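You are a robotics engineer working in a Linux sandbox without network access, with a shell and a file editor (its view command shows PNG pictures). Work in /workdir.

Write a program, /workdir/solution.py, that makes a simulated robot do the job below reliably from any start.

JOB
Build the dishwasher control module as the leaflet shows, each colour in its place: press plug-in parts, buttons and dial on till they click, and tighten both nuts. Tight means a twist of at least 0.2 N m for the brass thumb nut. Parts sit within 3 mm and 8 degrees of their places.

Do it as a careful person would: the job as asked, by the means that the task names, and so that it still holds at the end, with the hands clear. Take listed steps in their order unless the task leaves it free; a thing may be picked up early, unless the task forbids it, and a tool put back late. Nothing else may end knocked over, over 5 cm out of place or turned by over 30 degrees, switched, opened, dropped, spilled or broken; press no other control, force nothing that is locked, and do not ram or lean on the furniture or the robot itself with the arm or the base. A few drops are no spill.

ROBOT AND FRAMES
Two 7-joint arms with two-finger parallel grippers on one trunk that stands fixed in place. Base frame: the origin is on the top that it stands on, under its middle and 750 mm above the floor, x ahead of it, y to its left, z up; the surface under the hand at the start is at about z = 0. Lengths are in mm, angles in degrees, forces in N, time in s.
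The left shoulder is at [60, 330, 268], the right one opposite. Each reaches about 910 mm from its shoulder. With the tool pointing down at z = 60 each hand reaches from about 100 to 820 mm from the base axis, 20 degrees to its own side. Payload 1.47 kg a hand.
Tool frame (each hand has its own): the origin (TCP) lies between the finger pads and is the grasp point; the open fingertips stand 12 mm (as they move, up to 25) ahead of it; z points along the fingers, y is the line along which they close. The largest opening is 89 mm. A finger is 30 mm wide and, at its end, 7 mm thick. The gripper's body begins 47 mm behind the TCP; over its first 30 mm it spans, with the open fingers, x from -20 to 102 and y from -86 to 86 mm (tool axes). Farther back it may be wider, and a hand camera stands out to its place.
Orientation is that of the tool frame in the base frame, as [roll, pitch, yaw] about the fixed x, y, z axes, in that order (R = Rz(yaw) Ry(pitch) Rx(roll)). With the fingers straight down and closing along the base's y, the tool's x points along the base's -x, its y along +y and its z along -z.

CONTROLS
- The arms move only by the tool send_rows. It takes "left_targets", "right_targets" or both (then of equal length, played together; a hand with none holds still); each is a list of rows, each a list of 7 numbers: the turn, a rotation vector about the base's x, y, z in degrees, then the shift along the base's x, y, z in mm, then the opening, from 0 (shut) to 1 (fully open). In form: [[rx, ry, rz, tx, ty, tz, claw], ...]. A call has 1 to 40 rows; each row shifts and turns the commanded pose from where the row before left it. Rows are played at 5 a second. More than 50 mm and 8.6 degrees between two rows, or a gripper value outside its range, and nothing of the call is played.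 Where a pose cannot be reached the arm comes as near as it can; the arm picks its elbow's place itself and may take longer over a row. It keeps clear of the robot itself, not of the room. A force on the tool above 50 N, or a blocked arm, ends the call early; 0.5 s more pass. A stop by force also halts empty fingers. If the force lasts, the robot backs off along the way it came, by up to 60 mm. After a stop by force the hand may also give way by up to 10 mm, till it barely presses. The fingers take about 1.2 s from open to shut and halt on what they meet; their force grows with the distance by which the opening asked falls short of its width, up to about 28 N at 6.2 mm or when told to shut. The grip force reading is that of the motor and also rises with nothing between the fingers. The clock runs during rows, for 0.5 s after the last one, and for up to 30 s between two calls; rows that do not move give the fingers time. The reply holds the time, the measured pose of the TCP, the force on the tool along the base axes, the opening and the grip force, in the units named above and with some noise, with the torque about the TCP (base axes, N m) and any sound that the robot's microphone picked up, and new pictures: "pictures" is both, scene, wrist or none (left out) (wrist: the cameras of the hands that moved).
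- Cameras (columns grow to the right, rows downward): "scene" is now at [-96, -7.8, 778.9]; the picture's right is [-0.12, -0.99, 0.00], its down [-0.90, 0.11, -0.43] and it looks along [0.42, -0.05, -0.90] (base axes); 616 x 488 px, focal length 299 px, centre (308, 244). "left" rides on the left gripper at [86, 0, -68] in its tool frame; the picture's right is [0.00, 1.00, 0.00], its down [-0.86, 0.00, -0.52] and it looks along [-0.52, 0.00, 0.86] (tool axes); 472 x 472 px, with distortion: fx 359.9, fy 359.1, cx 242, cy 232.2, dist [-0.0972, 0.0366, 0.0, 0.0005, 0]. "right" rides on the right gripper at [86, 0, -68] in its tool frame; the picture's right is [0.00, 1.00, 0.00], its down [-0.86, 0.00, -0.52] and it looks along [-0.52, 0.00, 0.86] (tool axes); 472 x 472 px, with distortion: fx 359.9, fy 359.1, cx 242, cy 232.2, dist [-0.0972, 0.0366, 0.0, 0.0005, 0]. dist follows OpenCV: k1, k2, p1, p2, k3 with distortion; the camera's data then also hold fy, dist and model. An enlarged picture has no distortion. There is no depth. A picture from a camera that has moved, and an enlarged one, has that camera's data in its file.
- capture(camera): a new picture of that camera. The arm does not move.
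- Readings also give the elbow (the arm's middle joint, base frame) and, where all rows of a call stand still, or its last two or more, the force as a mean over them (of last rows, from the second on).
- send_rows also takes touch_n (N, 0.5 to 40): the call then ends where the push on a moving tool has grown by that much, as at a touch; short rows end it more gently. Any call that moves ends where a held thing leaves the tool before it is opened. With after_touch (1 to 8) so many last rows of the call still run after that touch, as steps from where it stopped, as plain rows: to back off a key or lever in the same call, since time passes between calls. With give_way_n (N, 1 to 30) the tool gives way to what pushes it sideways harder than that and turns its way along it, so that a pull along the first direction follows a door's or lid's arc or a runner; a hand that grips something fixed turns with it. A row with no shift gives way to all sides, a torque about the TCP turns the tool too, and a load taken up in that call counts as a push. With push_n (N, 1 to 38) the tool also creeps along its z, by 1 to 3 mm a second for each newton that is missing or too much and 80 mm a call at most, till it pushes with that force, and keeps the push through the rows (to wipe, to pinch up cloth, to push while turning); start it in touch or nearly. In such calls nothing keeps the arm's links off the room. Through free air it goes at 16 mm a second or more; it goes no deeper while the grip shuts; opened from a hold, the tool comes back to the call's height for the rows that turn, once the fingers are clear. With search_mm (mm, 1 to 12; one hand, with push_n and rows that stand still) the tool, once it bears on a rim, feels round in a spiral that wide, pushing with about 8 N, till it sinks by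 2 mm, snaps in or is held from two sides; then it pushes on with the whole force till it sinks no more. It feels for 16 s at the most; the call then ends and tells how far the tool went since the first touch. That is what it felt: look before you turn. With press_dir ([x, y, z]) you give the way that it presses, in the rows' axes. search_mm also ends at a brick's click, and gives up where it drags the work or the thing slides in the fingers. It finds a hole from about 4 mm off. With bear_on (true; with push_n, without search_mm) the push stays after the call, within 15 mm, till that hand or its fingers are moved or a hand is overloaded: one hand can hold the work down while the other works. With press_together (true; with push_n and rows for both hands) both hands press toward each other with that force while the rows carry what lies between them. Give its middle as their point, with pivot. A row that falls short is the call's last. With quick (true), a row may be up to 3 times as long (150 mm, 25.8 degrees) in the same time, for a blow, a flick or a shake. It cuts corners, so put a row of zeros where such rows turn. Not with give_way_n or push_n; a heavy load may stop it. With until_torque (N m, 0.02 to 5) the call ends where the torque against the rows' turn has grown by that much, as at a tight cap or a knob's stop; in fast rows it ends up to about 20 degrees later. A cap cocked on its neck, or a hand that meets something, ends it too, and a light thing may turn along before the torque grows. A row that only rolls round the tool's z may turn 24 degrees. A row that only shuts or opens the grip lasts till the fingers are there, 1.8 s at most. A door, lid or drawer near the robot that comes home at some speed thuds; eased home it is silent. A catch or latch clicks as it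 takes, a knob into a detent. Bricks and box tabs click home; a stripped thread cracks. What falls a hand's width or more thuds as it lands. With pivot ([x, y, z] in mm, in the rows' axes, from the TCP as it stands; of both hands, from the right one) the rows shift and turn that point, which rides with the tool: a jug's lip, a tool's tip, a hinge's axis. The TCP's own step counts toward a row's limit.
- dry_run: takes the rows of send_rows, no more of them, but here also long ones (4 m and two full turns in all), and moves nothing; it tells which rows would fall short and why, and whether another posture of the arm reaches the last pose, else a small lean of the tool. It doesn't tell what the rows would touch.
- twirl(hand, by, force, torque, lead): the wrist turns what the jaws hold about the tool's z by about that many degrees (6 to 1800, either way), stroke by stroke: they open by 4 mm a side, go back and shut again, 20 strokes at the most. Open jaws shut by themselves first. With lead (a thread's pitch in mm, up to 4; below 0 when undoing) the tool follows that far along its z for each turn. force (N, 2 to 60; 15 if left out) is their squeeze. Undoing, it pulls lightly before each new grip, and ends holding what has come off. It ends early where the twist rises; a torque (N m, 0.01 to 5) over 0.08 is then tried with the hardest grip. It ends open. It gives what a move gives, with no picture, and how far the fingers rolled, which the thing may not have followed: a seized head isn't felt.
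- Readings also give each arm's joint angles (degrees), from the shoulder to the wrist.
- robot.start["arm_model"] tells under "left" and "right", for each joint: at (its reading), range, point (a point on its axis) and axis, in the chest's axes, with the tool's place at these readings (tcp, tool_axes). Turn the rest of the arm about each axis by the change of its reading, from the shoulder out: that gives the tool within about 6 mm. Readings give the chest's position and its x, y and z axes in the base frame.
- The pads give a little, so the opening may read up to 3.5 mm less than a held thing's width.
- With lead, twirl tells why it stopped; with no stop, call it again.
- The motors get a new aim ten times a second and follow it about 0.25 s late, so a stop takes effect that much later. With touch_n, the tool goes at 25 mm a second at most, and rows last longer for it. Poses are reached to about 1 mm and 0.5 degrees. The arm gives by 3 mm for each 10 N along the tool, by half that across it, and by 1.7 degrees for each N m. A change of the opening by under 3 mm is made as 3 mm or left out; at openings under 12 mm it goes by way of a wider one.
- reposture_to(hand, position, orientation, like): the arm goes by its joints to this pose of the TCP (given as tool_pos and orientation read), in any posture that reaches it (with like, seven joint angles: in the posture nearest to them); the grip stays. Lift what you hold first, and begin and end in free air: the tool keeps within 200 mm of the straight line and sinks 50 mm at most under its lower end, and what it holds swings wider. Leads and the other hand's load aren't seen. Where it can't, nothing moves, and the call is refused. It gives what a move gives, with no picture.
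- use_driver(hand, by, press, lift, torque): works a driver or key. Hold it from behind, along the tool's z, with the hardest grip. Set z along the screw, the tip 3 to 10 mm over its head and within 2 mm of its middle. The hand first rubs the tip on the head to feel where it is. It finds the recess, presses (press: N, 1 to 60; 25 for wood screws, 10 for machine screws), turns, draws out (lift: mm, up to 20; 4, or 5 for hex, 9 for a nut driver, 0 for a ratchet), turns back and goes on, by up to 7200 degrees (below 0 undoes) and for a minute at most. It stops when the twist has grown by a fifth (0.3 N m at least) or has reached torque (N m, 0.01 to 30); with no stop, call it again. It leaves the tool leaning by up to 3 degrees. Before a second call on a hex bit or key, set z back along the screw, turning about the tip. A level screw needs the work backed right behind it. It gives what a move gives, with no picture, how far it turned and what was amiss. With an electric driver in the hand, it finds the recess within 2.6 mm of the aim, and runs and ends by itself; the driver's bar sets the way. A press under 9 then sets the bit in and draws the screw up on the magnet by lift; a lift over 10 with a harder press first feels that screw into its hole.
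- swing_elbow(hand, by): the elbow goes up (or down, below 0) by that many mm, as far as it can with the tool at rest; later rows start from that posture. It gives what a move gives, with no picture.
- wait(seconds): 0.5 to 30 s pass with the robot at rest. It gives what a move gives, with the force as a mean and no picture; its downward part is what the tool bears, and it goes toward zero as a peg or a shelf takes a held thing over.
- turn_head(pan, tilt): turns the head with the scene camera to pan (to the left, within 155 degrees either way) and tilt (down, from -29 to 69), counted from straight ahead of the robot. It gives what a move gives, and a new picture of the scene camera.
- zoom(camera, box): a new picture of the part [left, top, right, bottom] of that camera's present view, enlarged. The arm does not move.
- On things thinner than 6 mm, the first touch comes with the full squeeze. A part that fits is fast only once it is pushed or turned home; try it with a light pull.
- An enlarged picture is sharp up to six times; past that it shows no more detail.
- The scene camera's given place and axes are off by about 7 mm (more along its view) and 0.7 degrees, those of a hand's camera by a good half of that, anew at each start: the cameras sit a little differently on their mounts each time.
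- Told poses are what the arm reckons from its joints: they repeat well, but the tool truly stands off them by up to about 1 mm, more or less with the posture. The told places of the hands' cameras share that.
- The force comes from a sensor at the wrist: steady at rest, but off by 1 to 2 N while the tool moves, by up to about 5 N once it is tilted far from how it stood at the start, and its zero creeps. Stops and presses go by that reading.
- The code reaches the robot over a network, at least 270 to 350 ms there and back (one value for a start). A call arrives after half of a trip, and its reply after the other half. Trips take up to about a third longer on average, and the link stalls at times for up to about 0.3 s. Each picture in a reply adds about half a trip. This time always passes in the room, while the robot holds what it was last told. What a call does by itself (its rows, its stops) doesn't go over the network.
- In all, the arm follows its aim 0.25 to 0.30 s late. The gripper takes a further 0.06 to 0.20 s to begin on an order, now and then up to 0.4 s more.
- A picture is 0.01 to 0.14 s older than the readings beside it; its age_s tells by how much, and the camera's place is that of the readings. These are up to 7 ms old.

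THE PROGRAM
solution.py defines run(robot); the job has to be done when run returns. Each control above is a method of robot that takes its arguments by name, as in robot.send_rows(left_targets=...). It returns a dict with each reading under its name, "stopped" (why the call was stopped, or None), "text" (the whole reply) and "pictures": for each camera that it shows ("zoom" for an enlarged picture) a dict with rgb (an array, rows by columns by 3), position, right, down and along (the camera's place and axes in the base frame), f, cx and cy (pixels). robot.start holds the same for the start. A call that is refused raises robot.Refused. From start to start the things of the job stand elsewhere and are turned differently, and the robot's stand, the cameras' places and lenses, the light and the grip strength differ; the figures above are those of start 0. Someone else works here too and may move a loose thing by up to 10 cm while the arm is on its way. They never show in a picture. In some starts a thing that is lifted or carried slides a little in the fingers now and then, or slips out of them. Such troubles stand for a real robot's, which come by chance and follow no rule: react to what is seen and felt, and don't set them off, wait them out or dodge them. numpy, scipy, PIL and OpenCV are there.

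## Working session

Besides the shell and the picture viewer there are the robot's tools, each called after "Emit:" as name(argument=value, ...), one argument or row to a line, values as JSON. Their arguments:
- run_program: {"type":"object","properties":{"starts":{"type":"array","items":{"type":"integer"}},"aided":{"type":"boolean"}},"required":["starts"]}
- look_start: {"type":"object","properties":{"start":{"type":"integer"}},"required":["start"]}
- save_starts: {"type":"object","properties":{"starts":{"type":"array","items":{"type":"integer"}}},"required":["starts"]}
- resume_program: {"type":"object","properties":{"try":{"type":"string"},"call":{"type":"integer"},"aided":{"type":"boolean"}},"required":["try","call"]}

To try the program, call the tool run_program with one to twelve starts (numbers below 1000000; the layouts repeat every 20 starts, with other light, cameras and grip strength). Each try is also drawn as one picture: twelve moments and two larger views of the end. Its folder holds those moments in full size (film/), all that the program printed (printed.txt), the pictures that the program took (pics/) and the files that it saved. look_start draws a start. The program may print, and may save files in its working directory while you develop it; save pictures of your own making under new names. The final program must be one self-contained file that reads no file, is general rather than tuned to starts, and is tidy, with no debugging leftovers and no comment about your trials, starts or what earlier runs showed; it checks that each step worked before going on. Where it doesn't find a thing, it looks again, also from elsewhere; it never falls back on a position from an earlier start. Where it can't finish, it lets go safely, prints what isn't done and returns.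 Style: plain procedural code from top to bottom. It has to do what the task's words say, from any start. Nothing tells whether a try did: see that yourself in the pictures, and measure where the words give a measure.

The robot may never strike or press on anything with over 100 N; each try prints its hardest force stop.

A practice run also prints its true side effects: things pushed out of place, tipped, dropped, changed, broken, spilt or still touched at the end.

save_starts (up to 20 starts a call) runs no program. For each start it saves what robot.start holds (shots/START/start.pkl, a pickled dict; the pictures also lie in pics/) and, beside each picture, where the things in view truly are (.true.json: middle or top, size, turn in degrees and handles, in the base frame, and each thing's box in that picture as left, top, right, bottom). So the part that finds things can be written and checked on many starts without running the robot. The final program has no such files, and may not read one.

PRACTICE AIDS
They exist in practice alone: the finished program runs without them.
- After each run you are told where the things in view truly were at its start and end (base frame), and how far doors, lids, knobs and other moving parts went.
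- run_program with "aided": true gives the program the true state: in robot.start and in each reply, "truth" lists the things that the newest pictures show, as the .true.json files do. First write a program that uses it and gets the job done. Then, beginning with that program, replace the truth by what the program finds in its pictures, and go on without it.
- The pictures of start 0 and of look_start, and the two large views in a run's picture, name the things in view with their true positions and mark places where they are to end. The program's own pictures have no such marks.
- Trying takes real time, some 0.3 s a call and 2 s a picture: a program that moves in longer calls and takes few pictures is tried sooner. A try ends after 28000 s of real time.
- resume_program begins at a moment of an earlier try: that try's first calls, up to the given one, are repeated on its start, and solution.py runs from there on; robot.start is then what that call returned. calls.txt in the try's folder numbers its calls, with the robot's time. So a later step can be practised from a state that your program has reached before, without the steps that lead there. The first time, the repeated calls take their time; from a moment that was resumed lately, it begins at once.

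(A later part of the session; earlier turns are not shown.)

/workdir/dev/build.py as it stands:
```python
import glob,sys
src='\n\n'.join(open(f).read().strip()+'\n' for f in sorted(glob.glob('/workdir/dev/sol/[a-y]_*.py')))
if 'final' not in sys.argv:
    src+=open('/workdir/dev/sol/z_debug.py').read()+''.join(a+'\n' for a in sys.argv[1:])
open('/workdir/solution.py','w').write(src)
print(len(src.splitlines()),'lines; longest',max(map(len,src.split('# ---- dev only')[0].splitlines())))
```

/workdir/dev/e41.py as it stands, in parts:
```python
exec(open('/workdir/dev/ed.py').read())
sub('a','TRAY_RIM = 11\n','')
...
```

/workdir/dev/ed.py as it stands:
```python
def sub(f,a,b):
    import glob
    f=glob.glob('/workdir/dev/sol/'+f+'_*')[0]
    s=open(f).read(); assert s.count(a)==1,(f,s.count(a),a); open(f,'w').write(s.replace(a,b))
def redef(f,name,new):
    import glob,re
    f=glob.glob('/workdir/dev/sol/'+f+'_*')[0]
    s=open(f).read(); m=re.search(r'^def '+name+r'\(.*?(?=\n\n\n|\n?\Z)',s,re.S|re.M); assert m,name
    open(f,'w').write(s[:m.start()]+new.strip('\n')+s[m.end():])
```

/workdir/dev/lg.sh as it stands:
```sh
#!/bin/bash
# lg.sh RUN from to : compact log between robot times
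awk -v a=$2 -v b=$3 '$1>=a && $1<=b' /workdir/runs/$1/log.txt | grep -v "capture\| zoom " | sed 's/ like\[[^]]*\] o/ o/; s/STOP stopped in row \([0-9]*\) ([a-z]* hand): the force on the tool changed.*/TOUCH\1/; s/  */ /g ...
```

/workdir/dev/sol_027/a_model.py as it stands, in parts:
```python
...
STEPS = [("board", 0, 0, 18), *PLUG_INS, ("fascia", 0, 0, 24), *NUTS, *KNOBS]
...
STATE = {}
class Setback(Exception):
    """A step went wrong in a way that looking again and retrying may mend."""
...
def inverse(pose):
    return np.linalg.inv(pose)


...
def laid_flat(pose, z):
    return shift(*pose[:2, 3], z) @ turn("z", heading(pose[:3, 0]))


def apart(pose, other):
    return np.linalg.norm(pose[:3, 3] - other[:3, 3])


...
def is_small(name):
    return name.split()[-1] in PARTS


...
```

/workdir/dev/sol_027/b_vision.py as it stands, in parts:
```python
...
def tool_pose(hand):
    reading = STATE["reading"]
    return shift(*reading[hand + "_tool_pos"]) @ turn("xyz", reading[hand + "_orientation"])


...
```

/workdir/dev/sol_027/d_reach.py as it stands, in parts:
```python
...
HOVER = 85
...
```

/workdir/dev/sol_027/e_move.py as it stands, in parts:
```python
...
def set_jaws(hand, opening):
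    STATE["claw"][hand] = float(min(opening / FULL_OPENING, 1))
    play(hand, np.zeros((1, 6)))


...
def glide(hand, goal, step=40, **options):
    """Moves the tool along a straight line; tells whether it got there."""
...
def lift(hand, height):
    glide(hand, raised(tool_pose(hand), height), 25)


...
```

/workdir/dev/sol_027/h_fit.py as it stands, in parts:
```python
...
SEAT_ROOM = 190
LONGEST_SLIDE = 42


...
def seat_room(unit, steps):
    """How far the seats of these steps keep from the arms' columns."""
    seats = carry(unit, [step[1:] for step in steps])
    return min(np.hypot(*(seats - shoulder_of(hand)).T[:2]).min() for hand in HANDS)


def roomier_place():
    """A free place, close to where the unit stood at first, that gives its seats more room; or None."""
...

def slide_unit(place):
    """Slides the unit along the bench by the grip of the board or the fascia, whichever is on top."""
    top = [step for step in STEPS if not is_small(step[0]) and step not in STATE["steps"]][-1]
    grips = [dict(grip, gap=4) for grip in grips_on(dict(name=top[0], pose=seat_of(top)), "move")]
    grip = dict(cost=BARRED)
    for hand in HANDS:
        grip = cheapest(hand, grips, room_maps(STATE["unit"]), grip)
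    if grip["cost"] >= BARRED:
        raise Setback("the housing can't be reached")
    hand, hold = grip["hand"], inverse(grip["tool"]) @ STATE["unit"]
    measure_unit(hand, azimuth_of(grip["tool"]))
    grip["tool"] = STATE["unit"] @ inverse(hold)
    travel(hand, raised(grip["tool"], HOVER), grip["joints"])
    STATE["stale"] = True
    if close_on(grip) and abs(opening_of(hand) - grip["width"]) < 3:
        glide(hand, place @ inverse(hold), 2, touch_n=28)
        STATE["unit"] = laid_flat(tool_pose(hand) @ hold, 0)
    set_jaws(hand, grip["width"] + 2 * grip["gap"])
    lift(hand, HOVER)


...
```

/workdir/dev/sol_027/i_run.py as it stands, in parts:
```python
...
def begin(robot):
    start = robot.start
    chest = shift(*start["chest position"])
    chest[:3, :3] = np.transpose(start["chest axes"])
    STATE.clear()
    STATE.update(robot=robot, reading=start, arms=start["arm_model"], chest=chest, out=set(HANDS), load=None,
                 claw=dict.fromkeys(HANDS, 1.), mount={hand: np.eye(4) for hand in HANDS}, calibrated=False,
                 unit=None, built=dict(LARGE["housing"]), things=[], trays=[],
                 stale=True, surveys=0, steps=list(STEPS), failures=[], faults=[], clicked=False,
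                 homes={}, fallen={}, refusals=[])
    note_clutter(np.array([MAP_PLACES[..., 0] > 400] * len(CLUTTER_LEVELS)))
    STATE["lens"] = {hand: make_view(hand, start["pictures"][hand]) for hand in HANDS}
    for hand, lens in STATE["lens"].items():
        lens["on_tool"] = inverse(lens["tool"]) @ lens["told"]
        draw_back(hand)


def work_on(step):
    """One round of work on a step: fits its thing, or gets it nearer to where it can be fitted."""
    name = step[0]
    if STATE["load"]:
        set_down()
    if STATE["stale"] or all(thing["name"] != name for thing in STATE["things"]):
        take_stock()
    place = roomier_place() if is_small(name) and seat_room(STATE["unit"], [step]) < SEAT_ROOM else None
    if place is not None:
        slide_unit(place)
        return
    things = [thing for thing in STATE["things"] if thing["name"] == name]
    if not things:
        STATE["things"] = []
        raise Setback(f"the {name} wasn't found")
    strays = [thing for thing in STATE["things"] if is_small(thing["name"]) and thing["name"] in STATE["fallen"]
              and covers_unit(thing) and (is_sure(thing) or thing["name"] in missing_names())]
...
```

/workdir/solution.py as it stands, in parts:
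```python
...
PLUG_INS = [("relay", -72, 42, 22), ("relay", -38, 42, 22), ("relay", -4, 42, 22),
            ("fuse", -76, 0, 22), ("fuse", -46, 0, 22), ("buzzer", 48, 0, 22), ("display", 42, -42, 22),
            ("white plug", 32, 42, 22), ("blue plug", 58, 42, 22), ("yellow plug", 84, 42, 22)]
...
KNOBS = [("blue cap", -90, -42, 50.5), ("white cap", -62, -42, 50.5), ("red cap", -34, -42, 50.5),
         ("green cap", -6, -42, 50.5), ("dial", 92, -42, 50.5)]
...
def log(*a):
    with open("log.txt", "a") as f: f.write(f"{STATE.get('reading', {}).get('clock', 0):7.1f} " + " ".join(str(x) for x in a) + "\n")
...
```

```bash
cd /workdir; cat > dev/e42.py <<'E'
exec(open('/workdir/dev/ed.py').read())
sub('h','LONGEST_SLIDE = 42\n','LONGEST_SLIDE = 40\nMOST_SLIDES = 4\n')
sub('h','''    top = [step for step in STEPS if not is_small(step[0])''','''    STATE["slides"] += 1
    top = [step for step in STEPS if not is_small(step[0])''')
sub('h','''        glide(hand, place @ inverse(hold), 2, touch_n=28)
        STATE["unit"] = laid_flat(tool_pose(hand) @ hold, 0)
    set_jaws(hand, grip["width"] + 2 * grip["gap"])
    lift(hand, HOVER)
''','''        drag(hand, place @ inverse(hold))
        STATE["unit"] = laid_flat(tool_pose(hand) @ hold, 0)
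    set_jaws(hand, grip["width"] + 2 * grip["gap"])
    lift(hand, HOVER)
    if apart(STATE["unit"], place) > 10:
        STATE["failures"].append((hand, grip["tool"]))
        raise Setback("the housing didn't slide all the way")
''')
sub('h','def slide_unit(place):','''def drag(hand, goal):
    """Moves a gripped thing along the bench without bearing down on it, then makes up for the arm's give."""
    for limit in (28, 12):
        if glide(hand, goal, 1, push_n=1, touch_n=limit) or STATE["reading"]["stopped"]:
            return


def slide_unit(place):''')
sub('i','''    place = roomier_place() if is_small(name) and seat_room(STATE["unit"], [step]) < SEAT_ROOM else None
''','''    cramped = is_small(name) and seat_room(STATE["unit"], [step]) < SEAT_ROOM
    place = roomier_place() if cramped and STATE["slides"] < MOST_SLIDES else None
''')
sub('i','stale=True, surveys=0, steps','stale=True, surveys=0, slides=0, steps')
E
python3 dev/e42.py; dev/lg.sh 027_start109 335 425 165 | grep -vE "dry |seated_tool" | head -48
```

```text
 335.8 #149 l send 10 [320. 83. 319.8] az90 t66.0 F[0.5, 0.7, 0.7] Tz0.07 o 30.0 
 339.6 #150 l repo 0 [320.1 91.9 319.7] az-51 t-30.0 j[124. 2. -74. 101. -9. 108. 0.] o 30.0 
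 343.3 #151 l repo 0 [320. 100.6 319.8] az181 t-0.1 j[ 41. -26. 0. 127. 0. 79. -138.] o 30.0 
 345.5 #152 l send 7 [319.5 100.9 118.1] az180 t0.2 F[0.2, 0.6, 0.1] o 30.0 
 345.5 identify [320. 101.] -> relay q0.93 [320.2 95.6 11.3] yaw-179.3 lean0.4
 345.5 plan_grip relay cost 0.0 left fit gap5 [320.2 95.6 33.6] az181 t0.0
 349.0 #154 l send 1 [319.6 100.9 118.3] az180 t0.2 F[0.3, 0.6, -0.1] o 25.9 
 350.7 #155 l send 4 [320. 95.3 65.2] az181 t-0.1 F[-0.1, 0.2, 0.1] o 25.9 
 353.0 #156 l send 7 {touch_n: 4} [320.5 95.8 39.4] az180 t-0.1 F[0.0, 0.6, 0.1] o 25.9 
 354.5 #157 l send 3 {touch_n: 4} [320.6 95.8 34. ] az181 t-0.1 F[0.1, 0.6, 0.2] o 25.9 
 356.2 #158 l send 1 [320.6 95.8 34.1] az180 t-0.1 F[0.1, 0.5, 0.2] o 16.1 
 357.9 #159 l send 4 {touch_n: 9} [320.5 95.9 44.1] az180 t-0.1 F[0.1, 0.4, -0.2] o 16.1 
 359.8 #160 l send 5 [320.7 95.9 119. ] az181 t-0.1 F[0.4, 0.0, -0.1] o 16.1 
 363.4 #161 l repo 0 [212.2 -38.3 140.9] az-75 t0.1 j[ 64. -7. 3. 140. -0. 47. -7.] o 16.1 
 365.1 #162 l send 4 [210.4 -38.2 87.6] az-74 t0.1 F[0.2, 0.6, 0.0] o 16.1 
 365.1 check_hold relay q0.61 [ 0.9 -0.3 -0. 0. 0. -0. ] slid q0.62 [-0. -0.4 2. 0. 0. -0. ]
 365.1 check_seat relay q0.55 [-0.3 -0. 0.1]
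 367.4 #164 l send 3 [212. -36.8 69.6] az-74 t0.3 F[0.3, 0.2, 0.1] o 16.1 
 368.8 #165 l send 3 {touch_n: 3} [211.6 -37.6 64.7] az-74 t0.1 F[0.1, 0.3, 0.0] o 16.1 
 370.7 #166 l send 15 {touch_n: 3} [211.7 -38.2 62.7] az-74 t0.0 F[-0.2, 0.8, 0.9] o 16.1 TOUCH5
 381.6 #167 l send 2 {push_n: 14, search_mm: 3} [211. -40.9 59.8] az-75 t-1.3 F[0.3, 1.3, 1.3] o 16.1 STOP stopped in row 2 (left hand): it sank and bears again, or 
 382.8 #168 l send 2 [210.3 -41.3 80.2] az-75 t-1.2 F[0.3, 0.6, -0.1] o 16.1 
 384.1 #169 l send 2 [211.8 -37. 87.4] az-75 t0.0 F[0.4, 0.7, 0.2] o 16.1 
 384.1 check_hold relay q0.63 [ 0.5 0. 0.1 0. 0. -0. ] slid q0.65 [-1. 0.1 1.9 0. 0. -0. ]
 384.1 check_seat relay q0.53 [ 1.2 0.1 -0. ]
 386.5 #171 l send 3 [211.1 -37.6 69.7] az-74 t0.4 F[0.3, 0.3, -0.3] o 16.1 
 388.0 #172 l send 3 {touch_n: 3} [211.5 -37.8 64.6] az-75 t0.2 F[0.3, 0.5, -0.2] o 16.1 
 389.8 #173 l send 15 {touch_n: 3} [211.6 -38.2 62.6] az-75 t-0.2 F[0.0, 0.3, 0.6] o 16.1 TOUCH5
 401.2 #174 l send 2 {push_n: 14, search_mm: 3} [210.2 -40.6 59.9] az-75 t-1.1 F[0.2, 0.7, 2.6] o 16.1 STOP stopped in row 2 (left hand): it sank and bears again, or
 402.4 #175 l send 2 [209.6 -41. 79.4] az-75 t-1.0 F[0.1, 1.0, 0.0] o 16.1 
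 403.7 #176 l send 2 [211.7 -38.1 87.7] az-75 t0.3 F[0.4, 0.4, 0.0] o 16.1 
 403.7 check_hold relay q0.64 [ 0. -0.1 -0.1 -0. 0. -0. ] slid q0.64 [-1.1 -0.1 2. 0. 0. -0. ]
 403.7 check_seat relay q0.57 [-0. -0.1 -0.2]
 405.9 #178 l send 3 [211.5 -37.6 70.1] az-75 t0.0 F[0.5, 0.3, 0.2] o 16.1 
 407.6 #179 l send 4 {touch_n: 3} [211.3 -37.4 65. ] az-75 t0.0 F[-0.2, 0.4, 0.2] o 16.1 
 409.8 #180 l send 16 {touch_n: 3} [211.2 -37.8 62.5] az-75 t0.0 F[0.1, 0.2, 0.5] o 16.1 TOUCH6
 419.0 #181 l send 2 {push_n: 14, search_mm: 3} [212.9 -40.1 59.9] az-75 t-0.5 F[-0.5, 0.7, 1.2] o 16.1 STOP stopped in row 2 (left hand): it sank and bears again, o
 420.2 #182 l send 2 [213.2 -40.1 79.9] az-75 t-0.5 F[0.0, 0.1, -0.1] o 16.1 
 420.2 PRINT Setback: the relay didnt find its seat
 420.2 == ROUND (relay, -38, 42, 22)
 420.2 plan_setting_down cost 1.8 [320.6 11.8 39.9] az240 t-0.0
 422.0 #183 l send 3 [213.4 -40.1 109.7] az-75 t-0.5 F[0.2, 0.5, 0.1] o 16.1 
 424.4 #184 l repo 0 [321.2 12.1 125.1] az240 t0.0 j[ 52. -2. -2. 138. -0. 44. -69.] o 16.1 
```

```bash
cd /workdir; dev/lg.sh 027_start113 395 490 165 | grep -vE "dry |seated_tool" | head -48
```

```text
 397.4 #179 l repo 0 [371.4 54.7 118.2] az60 t65.8 j[ 86. 31. -21. 113. -40. 86. 145.] o 20.0 
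 399.0 #180 l send 4 [371.4 55. 63. ] az60 t66.1 F[0.5, -0.5, -0.8] Tz0.1 o 20.0 
 401.7 #181 l send 9 {touch_n: 4} [371.2 55.4 33.5] az60 t66.0 F[0.4, -1.0, -0.7] Tz0.13 o 20.0 
 404.4 #182 l send 14 {touch_n: 2} [371.1 55. 26.7] az60 t66.2 F[0.3, -0.3, -0.8] Tz0.08 o 20.0 TOUCH10
 405.6 #183 l send 1 [371.2 55. 26.7] az60 t66.2 F[0.4, -0.2, -1.1] Tz0.08 o 29.9 
 407.5 #184 l send 5 [371.5 55.4 112. ] az60 t66.1 F[0.6, -0.7, -0.9] Tz0.12 o 29.9 
 407.5 == ROUND (relay, -38, 42, 22)
 407.5 plan_grip relay cost 3.9 right fit gap5 [379.8 70.1 33.4] az150 t0.0
 411.8 #185 l send 10 [371.6 55.6 319.7] az60 t66.1 F[0.2, -0.6, -1.0] Tz0.07 o 29.9 
 414.3 #186 l repo 0 [300.3 357.9 330.1] az66 t10.1 j[ 11. -26. 0. 125. -17. 107. 74.] o 29.9 
 417.1 #187 l repo 0 [229.6 660.6 339.9] az60 t0.0 j[-65. -21. 1. 119. 1. 82. -3.] o 29.9 
 417.1 plan_grip relay cost 3.9 right fit gap5 [379.8 70.1 33.4] az150 t0.0
 419.9 #188 r repo 0 [ 305.2 -295. 229. ] az45 t0.0 j[ 10. -47. -2. 155. -1. 72. -36.] o 88.9 
 422.2 #189 r repo 0 [379.9 70.6 117.5] az150 t0.1 j[ 50. 16. 2. 116. -0. 48. -98.] o 88.9 
 422.2 identify [380. 70.] -> relay q0.92 [377.2 65.1 11.3] yaw150.3 lean0.3
 422.2 plan_grip relay cost 0.1 right fit gap5 [377.2 65.1 33.6] az150 t0.0
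 427.3 #191 r send 1 [380.2 69.8 117.8] az150 t0.2 F[0.0, -0.2, -0.3] o 25.5 
 428.9 #192 r send 4 [377.3 65.4 66.1] az150 t-0.2 F[-0.1, -0.1, -0.4] o 25.5 
 431.2 #193 r send 7 {touch_n: 4} [377.5 65.3 38.9] az151 t-0.2 F[-0.1, -0.3, -0.1] o 25.5 
 432.7 #194 r send 3 {touch_n: 4} [376.7 65.4 34.6] az151 t0.2 F[-0.2, -0.2, -0.2] o 25.5 
 434.4 #195 r send 1 [376.7 65.4 34.6] az150 t0.2 F[-0.2, -0.2, -0.3] o 16.1 
 436.0 #196 r send 4 {touch_n: 9} [376.5 64.9 44.4] az150 t0.2 F[-0.1, -0.2, -0.6] o 16.1 
 437.9 #197 r send 5 [376.9 64.9 119.6] az150 t0.2 F[-0.1, -0.2, -0.5] o 16.1 
 441.2 #198 r repo 0 [ 163.6 -126.7 140.8] az81 t0.3 j[ 36. -52. 29. 168. 26. 62. -39.] o 16.1 
 442.9 #199 r send 4 [ 163.6 -126. 88.4] az81 t0.3 F[-0.3, -0.2, -0.5] o 16.1 
 442.9 check_hold relay q0.69 [ 1.1 0. -0. -0. 0. 0. ] slid q0.71 [-1.6 0. 3.9 -0. -0. 0. ]
 442.9 check_seat relay q0.66 [-0.8 -0.4 0.1]
 445.2 #201 r send 3 [ 162.8 -128.8 70.4] az81 t0.2 F[-0.2, -0.1, -0.6] o 16.1 
 446.9 #202 r send 4 {touch_n: 3} [ 164.2 -127.3 65.7] az81 t0.2 F[0.0, -0.3, -0.5] o 16.1 
 448.6 #203 r send 16 {touch_n: 3} [ 164.1 -127.7 62.8] az81 t0.2 F[0.0, -0.3, -0.7] o 16.1 TOUCH5
 455.5 #204 r send 2 {push_n: 14, search_mm: 3} [ 162.4 -125.5 60.9] az81 t0.7 F[0.0, -0.7, 1.0] o 16.1 STOP stopped in row 2 (right hand): it sank and bears again, 
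 456.8 #205 r send 2 [ 162.3 -126. 80.8] az81 t0.8 F[-0.1, -0.2, -0.7] o 16.1 
 458.1 #206 r send 2 [ 163.8 -128.5 87.5] az81 t0.4 F[0.0, -0.2, -0.6] o 16.1 
 458.1 check_hold relay q0.63 [ 0.1 0.1 0. -0. 0. 0. ] slid q0.72 [-1.1 0.1 2. 0. -0. 0. ]
 458.1 check_seat relay q0.62 [ 0.2 0. -0.1]
 460.3 #208 r send 3 [ 163.1 -128.3 71. ] az81 t0.5 F[0.0, -0.1, -0.5] o 16.1 
 461.9 #209 r send 4 {touch_n: 3} [ 162.9 -128.8 65.2] az81 t-0.1 F[-0.1, -0.1, -0.5] o 16.1 
 463.4 #210 r send 15 {touch_n: 3} [ 162.9 -127.9 64.3] az81 t-0.1 F[-0.1, 0.1, 0.3] o 16.1 TOUCH3
 470.7 #211 r send 2 {push_n: 14, search_mm: 3} [ 161.1 -127.1 60.6] az81 t0.3 F[1.2, -0.1, 1.5] o 16.1 STOP stopped in row 2 (right hand): it sank and bears again, 
 471.9 #212 r send 2 [ 160.2 -127.5 80.7] az81 t0.2 F[-0.1, -0.3, -0.8] o 16.1 
 473.2 #213 r send 2 [ 164.2 -128.8 88.4] az81 t0.5 F[-0.1, -0.2, -0.8] o 16.1 
 473.2 check_hold relay q0.63 [-0.7 -0.3 0. 0. 0. -0. ] slid q0.72 [-1.8 -0.3 2. 0. -0. -0. ]
 473.2 check_seat relay q0.62 [-1. 0.8 -0.2]
 475.4 #215 r send 3 [ 161.4 -129.8 69.8] az81 t0.5 F[0.0, -0.1, -0.6] o 16.1 
 476.9 #216 r send 3 {touch_n: 3} [ 162.3 -129.1 65.2] az80 t0.0 F[-0.2, -0.1, -0.5] o 16.1 
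 478.5 #217 r send 15 {touch_n: 3} [ 162.7 -128.7 63.8] az80 t0.0 F[-0.2, 0.6, -0.5] o 16.1 TOUCH4
 486.6 #218 r send 2 {push_n: 14, search_mm: 3} [ 161.3 -127.1 60.6] az81 t0.2 F[1.0, 0.0, 1.1] o 16.1 STOP stopped in row 2 (right hand): it sank and bears again, o
 487.8 #219 r send 2 [ 160.9 -127.9 80.5] az81 t0.1 F[-0.1, 0.0, -0.8] o 16.1 
```

```bash
cd /workdir; dev/lg.sh 027_start109 420 520 150 | grep -E "identify|plan_grip|check_|TOUCH|DONE|search|snap" | head -14; echo; dev/lg.sh 027_start109 290 335 150 | grep -E "identify|plan_grip" ; echo; dev/lg.sh 027_start113 488 600 150 | grep -E "identify|plan_grip|check_|TOUCH|DONE|search|snap" | head -14; grep -n "zoom" runs/027_start109/log.txt | awk '$2>290 && $2<470' | tr '\n' ' '; grep -n "zoom" runs/027_start113/log.txt | awk '$2>360 && $2<540' | tr '\n' ' '
```

```text
 430.4 #187 l send 13 {touch_n: 2} [321.3 12. 36.6] az240 t-0.1 F[0.2, 0.5, 0.8] o 16.1 TOUCH5
 433.8 plan_grip relay cost 3.3 right fit gap5 [320.8 10.2 33.4] az60 t0.0
 438.9 plan_grip relay cost 3.3 right fit gap5 [320.8 10.2 33.4] az60 t0.0
 445.8 identify [321. 10.] -> relay q0.90 [321.5 10.7 11. ] yaw60.2 lean0.9
 445.8 plan_grip relay cost 0.1 right fit gap5 [321.5 10.7 33.2] az60 t0.0
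 464.2 check_hold relay q0.71 [-0.8 0.3 -0. 0. -0. -0. ] slid q0.61 [-0.4 0.4 1.9 0. -0. -0. ]
 464.2 check_seat relay q0.59 [ 1.6 0.1 -0.3]
 471.0 #208 r send 16 {touch_n: 3} [212.2 -40.2 56.2] az105 t1.2 F[-0.1, 0.4, 0.0] o 16.1 TOUCH10
 485.0 #215 r send 18 {touch_n: 3} [213.1 -40.6 69.1] az105 t0.0 F[-0.2, 0.4, 0.3] o 0.0 TOUCH16
 487.9 #216 r send 10 {push_n: 31} [214.4 -38.2 67.7] az105 t0.0 F[-0.8, -0.7, 31.1] o 0.0 snap 
 487.9 add_to_unit DONE (relay, -38, 42, 22) clicked True
 489.9 plan_grip relay cost 2.7 left tip gap5 [280.4 521.8 28.7] az26 t-10.0
 495.0 plan_grip relay cost 2.7 left tip gap5 [280.4 521.8 28.7] az26 t-10.0
 502.8 identify [271. 518.] -> relay q0.93 [271.4 518.2 8.3] yaw116.6 lean90.6

 294.6 identify [439. 313.] -> relay q0.92 [439.5 311.7 8.1] yaw13.8 lean90.9
 294.6 plan_grip relay cost 0.0 left tip gap5 [437.1 321.2 28.6] az104 t-10.0
 332.2 plan_grip relay cost 3.6 left fit gap5 [320.1 100.6 33.4] az180 t0.0

 499.0 #224 r send 14 {touch_n: 2} [380.1 -21. 38.4] az90 t-0.1 F[-0.2, 0.0, -0.3] o 16.1 TOUCH4
 502.4 plan_grip relay cost 0.0 right fit gap5 [380.2 -19.8 33.4] az90 t0.0
 504.6 identify [380. -20.] -> relay q0.90 [380.3 -21.7 11.2] yaw89.9 lean0.4
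 504.6 plan_grip relay cost 0.0 right fit gap5 [380.3 -21.7 33.5] az90 t0.0
 525.8 check_hold relay q0.67 [ 0.8 -0.1 0. -0. 0. 0. ] slid q0.66 [-0.9 0.1 1.9 -0. 0. 0. ]
 525.8 check_seat relay q0.66 [ 1.3 0.2 -0. ]
 532.0 #241 r send 16 {touch_n: 3} [ 163.1 -125.9 59.9] az261 t0.4 F[-0.2, -0.3, -0.1] o 16.1 TOUCH8
 538.6 #242 r send 2 {push_n: 14, search_mm: 3} [ 161.4 -125.1 57.5] az261 t0.8 F[1.3, -0.2, 1.4] o 16.1 STOP stopped in row 2 (right hand): it sank a
 541.0 #243 r send 8 {push_n: 22} [ 161.9 -125.2 56.4] az261 t0.7 F[-0.4, -0.6, 21.3] Tz-0.04 o 16.1 snap 
 544.4 add_to_unit DONE (relay, -38, 42, 22) clicked True
 546.3 plan_grip relay cost 6.2 left tip gap5 [431.5 462.4 28.2] az-55 t-10.0
 550.9 plan_grip relay cost 6.2 left tip gap5 [431.5 462.4 28.2] az-55 t-10.0
 556.2 identify [426. 470.] -> relay q0.93 [425.8 470.2 7.9] yaw35.9 lean89.0
 556.2 plan_grip relay cost 5.2 left tip gap5 [429.8 464.7 26.9] az-54 t-3.0
213:  294.6 #132 zoom left 239:  345.5 #153 zoom left 252:  365.1 #163 zoom left 263:  384.1 #170 zoom left 274:  403.7 #177 zoom left 300:  445.8 #195 zoom right 313:  464.2 #205 zoom right 250:  363.3 #167 zoom left 258:  372.4 #170 zoom left 286:  422.2 #190 zoom right 301:  442.9 #200 zoom right 312:  458.1 #207 zoom right 323:  473.2 #214 zoom right 346:  504.6 #228 zoom right 361:  525.8 #238 zoom right 
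```

```bash
cd /workdir; python3 dev/build.py "CAP=900"; cat >> solution.py <<'E'
_begin4 = begin
def begin(robot):
    _begin4(robot); STATE["steps"] = [STEPS[0], PLUG_INS[9], STEPS[11], KNOBS[4]]
E
```

```text
2237 lines; longest 119
```

Emit:
run_program(
  starts=[109,115,62],
  aided=true,
)

```text
start 109: the program ran to its end; ended at 533 s after 296 calls; force stops 0; side effects: none; picture: runs/030_start109/film.png
truly, at the start (base frame, mm): control housing middle [182.0, -88.0, 30.0], turned -75.0 degrees; green circuit board middle [201.0, 340.0, 30.0], turned -90.0 degrees; control fascia middle [233.0, -412.0, 29.0], turned -87.0 degrees; plug-in relay middle [441.0, 312.0, 8.0], turned -167.0 degrees; timer display middle [370.0, 532.0, 11.0], turned 130.0 degrees; board buzzer middle [347.0, 370.0, 17.0], turned -90.0 degrees; white coding plug middle [328.0, 247.0, 14.0], turned -19.0 degrees; yellow coding plug middle [357.0, 261.0, 14.0], turned -67.0 degrees; brass thumb nut middle [375.0, -201.0, 8.0], turned 22.0 degrees; control module leaflet middle [536.0, -5.0, 133.0], turned -88.0 degrees; dish sponge middle [592.0, 322.0, 16.0]; spray bottle middle [536.0, -289.0, 135.0], turned 31.0 degrees; relay parts board middle [255.0, 340.0, 6.0], turned -90.0 degrees
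truly, at the end (base frame, mm): control housing middle [196.0, -67.0, 30.0], turned -75.0 degrees; green circuit board middle [195.0, -66.0, 40.0], turned -75.0 degrees; control fascia middle [196.0, -66.0, 45.0], turned -75.0 degrees; plug-in relay middle [299.0, 392.0, 19.0], turned -90.0 degrees; plug-in relay middle [441.0, 312.0, 8.0], turned -167.0 degrees; round board fuse middle [299.0, 288.0, 17.0], turned -90.0 degrees; round board fuse middle [299.0, 236.0, 17.0], turned -90.0 degrees; board buzzer middle [347.0, 370.0, 17.0], turned -90.0 degrees; white coding plug middle [328.0, 247.0, 14.0], turned -19.0 degrees; blue coding plug middle [283.0, 328.0, 14.0], turned -150.0 degrees; brass thumb nut middle [384.0, -330.0, 16.0], turned 42.0 degrees; brass thumb nut middle [375.0, -201.0, 8.0], turned 22.0 degrees; blue button cap middle [343.0, -485.0, 15.0], turned -87.0 degrees; white button cap middle [328.0, -372.0, 15.0], turned -101.0 degrees; red button cap middle [386.0, -437.0, 15.0], turned 103.0 degrees; green button cap middle [384.0, -399.0, 15.0], turned 48.0 degrees
truly, parts that move: spray bottle trigger turns from 0 (shut) to 20 (open) degrees: -0 at the start, -0 to -0 on the way, -0 at the end
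533 The module is built.

start 115: the program ran to its end; ended at 649 s after 404 calls; force stops 0; side effects: none; picture: runs/030_start115/film.png
truly, at the start (base frame, mm): control housing middle [200.0, -141.0, 30.0], turned -170.0 degrees; green circuit board middle [201.0, 240.0, 30.0], turned -90.0 degrees; control fascia middle [209.0, -505.0, 29.0], turned -90.0 degrees; plug-in relay middle [319.0, 428.0, 8.0], turned -160.0 degrees; plug-in relay middle [300.0, 303.0, 16.0], turned 56.0 degrees; plug-in relay middle [299.0, 240.0, 19.0], turned -90.0 degrees; round board fuse middle [299.0, 188.0, 17.0], turned -90.0 degrees; round board fuse middle [335.0, 202.0, 14.0], turned 178.0 degrees; timer display middle [347.0, 336.0, 19.0], turned -90.0 degrees; board buzzer middle [347.0, 270.0, 17.0], turned -90.0 degrees; white coding plug middle [319.0, 163.0, 14.0], turned -173.0 degrees; blue coding plug middle [421.0, 257.0, 6.0], turned 83.0 degrees; yellow coding plug middle [347.0, 176.0, 17.0], turned -90.0 degrees; brass thumb nut middle [353.0, -286.0, 8.0], turned 36.0 degrees; brass thumb nut middle [363.0, -431.0, 16.0], turned -178.0 degrees; blue button cap middle [411.0, -540.0, 9.0], turned 82.0 degrees
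truly, at the end (base frame, mm): control housing middle [209.0, -108.0, 30.0], turned 179.0 degrees; green circuit board middle [209.0, -108.0, 40.0], turned 179.0 degrees; control fascia middle [210.0, -108.0, 45.0], turned 179.0 degrees; plug-in relay middle [300.0, 303.0, 16.0], turned 56.0 degrees; plug-in relay middle [299.0, 240.0, 19.0], turned -90.0 degrees; round board fuse middle [299.0, 188.0, 17.0], turned -90.0 degrees; round board fuse middle [335.0, 203.0, 14.0], turned 90.0 degrees; timer display middle [347.0, 336.0, 19.0], turned -90.0 degrees; board buzzer middle [347.0, 270.0, 17.0], turned -90.0 degrees; white coding plug middle [319.0, 163.0, 14.0], turned -173.0 degrees; blue coding plug middle [421.0, 257.0, 6.0], turned 83.0 degrees; yellow coding plug middle [125.0, -148.0, 31.0], turned -1.0 degrees; brass thumb nut middle [353.0, -286.0, 8.0], turned 36.0 degrees; brass thumb nut middle [363.0, -431.0, 16.0], turned -178.0 degrees; blue button cap middle [411.0, -540.0, 9.0], turned 82.0 degrees; white button cap middle [315.0, -427.0, 15.0], turned -90.0 degrees
244 Setback: the board didn't go down over the studs
649 The module is built.

start 62: the program ran to its end; ended at 471 s after 267 calls; force stops 0; side effects: none; picture: runs/030_start62/film.png
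truly, at the start (base frame, mm): control housing middle [247.0, -158.0, 30.0], turned -175.0 degrees; green circuit board middle [251.0, 290.0, 30.0], turned -90.0 degrees; control fascia middle [274.0, -471.0, 29.0], turned -93.0 degrees; plug-in relay middle [349.0, 394.0, 19.0], turned -90.0 degrees; plug-in relay middle [397.0, 359.0, 16.0], turned -48.0 degrees; plug-in relay middle [356.0, 282.0, 16.0], turned -155.0 degrees; round board fuse middle [349.0, 238.0, 17.0], turned -90.0 degrees; round board fuse middle [365.0, 173.0, 14.0], turned 161.0 degrees; timer display middle [321.0, 477.0, 11.0], turned -83.0 degrees; board buzzer middle [397.0, 320.0, 17.0], turned -90.0 degrees; white coding plug middle [397.0, 182.0, 17.0], turned -90.0 degrees; blue coding plug middle [475.0, 312.0, 6.0], turned 163.0 degrees; yellow coding plug middle [397.0, 226.0, 17.0], turned -90.0 degrees; brass thumb nut middle [425.0, -432.0, 16.0], turned 85.0 degrees; brass thumb nut middle [426.0, -479.0, 16.0], turned 0.0 degrees; blue button cap middle [375.0, -556.0, 15.0], turned -93.0 degrees
truly, at the end (base frame, mm): control housing middle [280.0, -139.0, 30.0], turned 177.0 degrees; green circuit board middle [280.0, -139.0, 40.0], turned 177.0 degrees; control fascia middle [280.0, -138.0, 45.0], turned 177.0 degrees; plug-in relay middle [349.0, 394.0, 19.0], turned -90.0 degrees; plug-in relay middle [397.0, 359.0, 16.0], turned -48.0 degrees; plug-in relay middle [356.0, 282.0, 16.0], turned -154.0 degrees; round board fuse middle [349.0, 238.0, 17.0], turned -90.0 degrees; round board fuse middle [364.0, 172.0, 14.0], turned -125.0 degrees; timer display middle [321.0, 477.0, 11.0], turned -83.0 degrees; board buzzer middle [397.0, 320.0, 17.0], turned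 -90.0 degrees; white coding plug middle [397.0, 182.0, 17.0], turned -90.0 degrees; blue coding plug middle [475.0, 312.0, 6.0], turned 163.0 degrees; yellow coding plug middle [194.0, -176.0, 31.0], turned 177.0 degrees; brass thumb nut middle [425.0, -432.0, 16.0], turned 85.0 degrees; brass thumb nut middle [426.0, -479.0, 16.0], turned 0.0 degrees; blue button cap middle [375.0, -556.0, 15.0], turned -93.0 degrees
471 The module is built.
```

```bash
cd /workdir; for s in 109 115 62; do grep -B4 "slide_unit" runs/030_start$s/log.txt | cut -c1-200; grep -A45 slide_unit runs/030_start$s/log.txt | grep "find_large unit"; done
```

```text
  409.1 #181 l send 28 {'push_n': 1, 'touch_n': 28} [200.1 -69.9  79.7] az-75 t1.0 F[-8.3, -11.8, -0.1] Tz0.05 o 12.0  
  412.0 #182 l send 10 {'push_n': 1, 'touch_n': 12} [204.1 -62.6  79.7] az-75 t0.7 F[-6.0, -12.0, 0.8] Tz0.02 o 12.0  
  414.6 #183 l send 1  [204.  -62.5  79.1] az-75 t0.9 F[0.3, 0.6, 0.1] Tz0.0 o 19.7  
  416.5 #184 l send 5  [205.9 -54.5 160.8] az-75 t-0.9 F[0.3, 0.3, -0.1] Tz0.0 o 19.7  
  416.5     slide_unit goal [195.3 -64.1   0. ] yaw-74.9 lean0.0 now [196.4 -65.7   0. ] yaw-75.1 lean0.0 (1.4s)
  465.0     find_large unit [195.9 -65.7  -0.5] yaw-75.2 lean0.0 (8.3s)
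  398.4 #172 l send 40 {'push_n': 1, 'touch_n': 28} [ 208.7 -109.6   56.4] az264 t1.2 F[-4.6, -11.0, 2.1] Tz0.55 o 36.1  
  401.1 #173 l send 9 {'push_n': 1, 'touch_n': 12} [ 210.3 -104.4   56.6] az263 t0.0 F[-5.9, -11.6, 3.0] Tz0.49 o 36.1  
  402.9 #174 l send 1  [ 210.3 -104.5   56.3] az263 t-0.1 F[0.3, -0.3, -0.1] Tz0.03 o 42.0  
  404.7 #175 l send 5  [213.  -96.4 137.3] az263 t-1.4 F[0.3, 0.0, -0.5] Tz0.02 o 42.0  
  404.7     slide_unit goal [ 210.6 -103.    -0. ] yaw173.2 lean0.0 now [ 210.4 -104.4    0. ] yaw173.0 lean0.0 (1.3s)
  451.1     find_large unit [ 210.4 -107.6   -0.2] yaw179.0 lean0.0 (11.4s)
  255.4 #128 l send 40 {'push_n': 1, 'touch_n': 28} [ 272.7 -141.7   55.3] az267 t0.5 F[-11.2, -4.6, -0.2] Tz0.52 o 34.5  
  258.4 #129 l send 11 {'push_n': 1, 'touch_n': 12} [ 281.1 -138.5   55.1] az266 t-0.2 F[-12.5, -4.0, -0.6] Tz0.49 o 33.9  
  260.2 #130 l send 1  [ 281.  -138.4   54.8] az266 t-0.3 F[0.1, 0.4, -0.3] Tz0.01 o 42.3  
  262.1 #131 l send 5  [ 290.5 -134.8  140.6] az266 t-0.2 F[0.3, 0.6, -0.1] Tz0.01 o 42.3  
  262.1     slide_unit goal [ 281.5 -138.5   -0. ] yaw176.7 lean0.0 now [ 280.7 -138.3    0. ] yaw176.2 lean0.0 (1.3s)
  306.4     find_large unit [ 280.3 -138.4    0.5] yaw177.2 lean0.0 (9.1s)
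```

```bash
cd /workdir; python3 dev/build.py final; rm -rf dev/sol_031; cp -r dev/sol dev/sol_031; cp solution.py dev/final_031.py; python3 -c "import ast;ast.parse(open('solution.py').read())"; grep -c "dev only\|log(" solution.py
```

```text
2096 lines; longest 119
0
```

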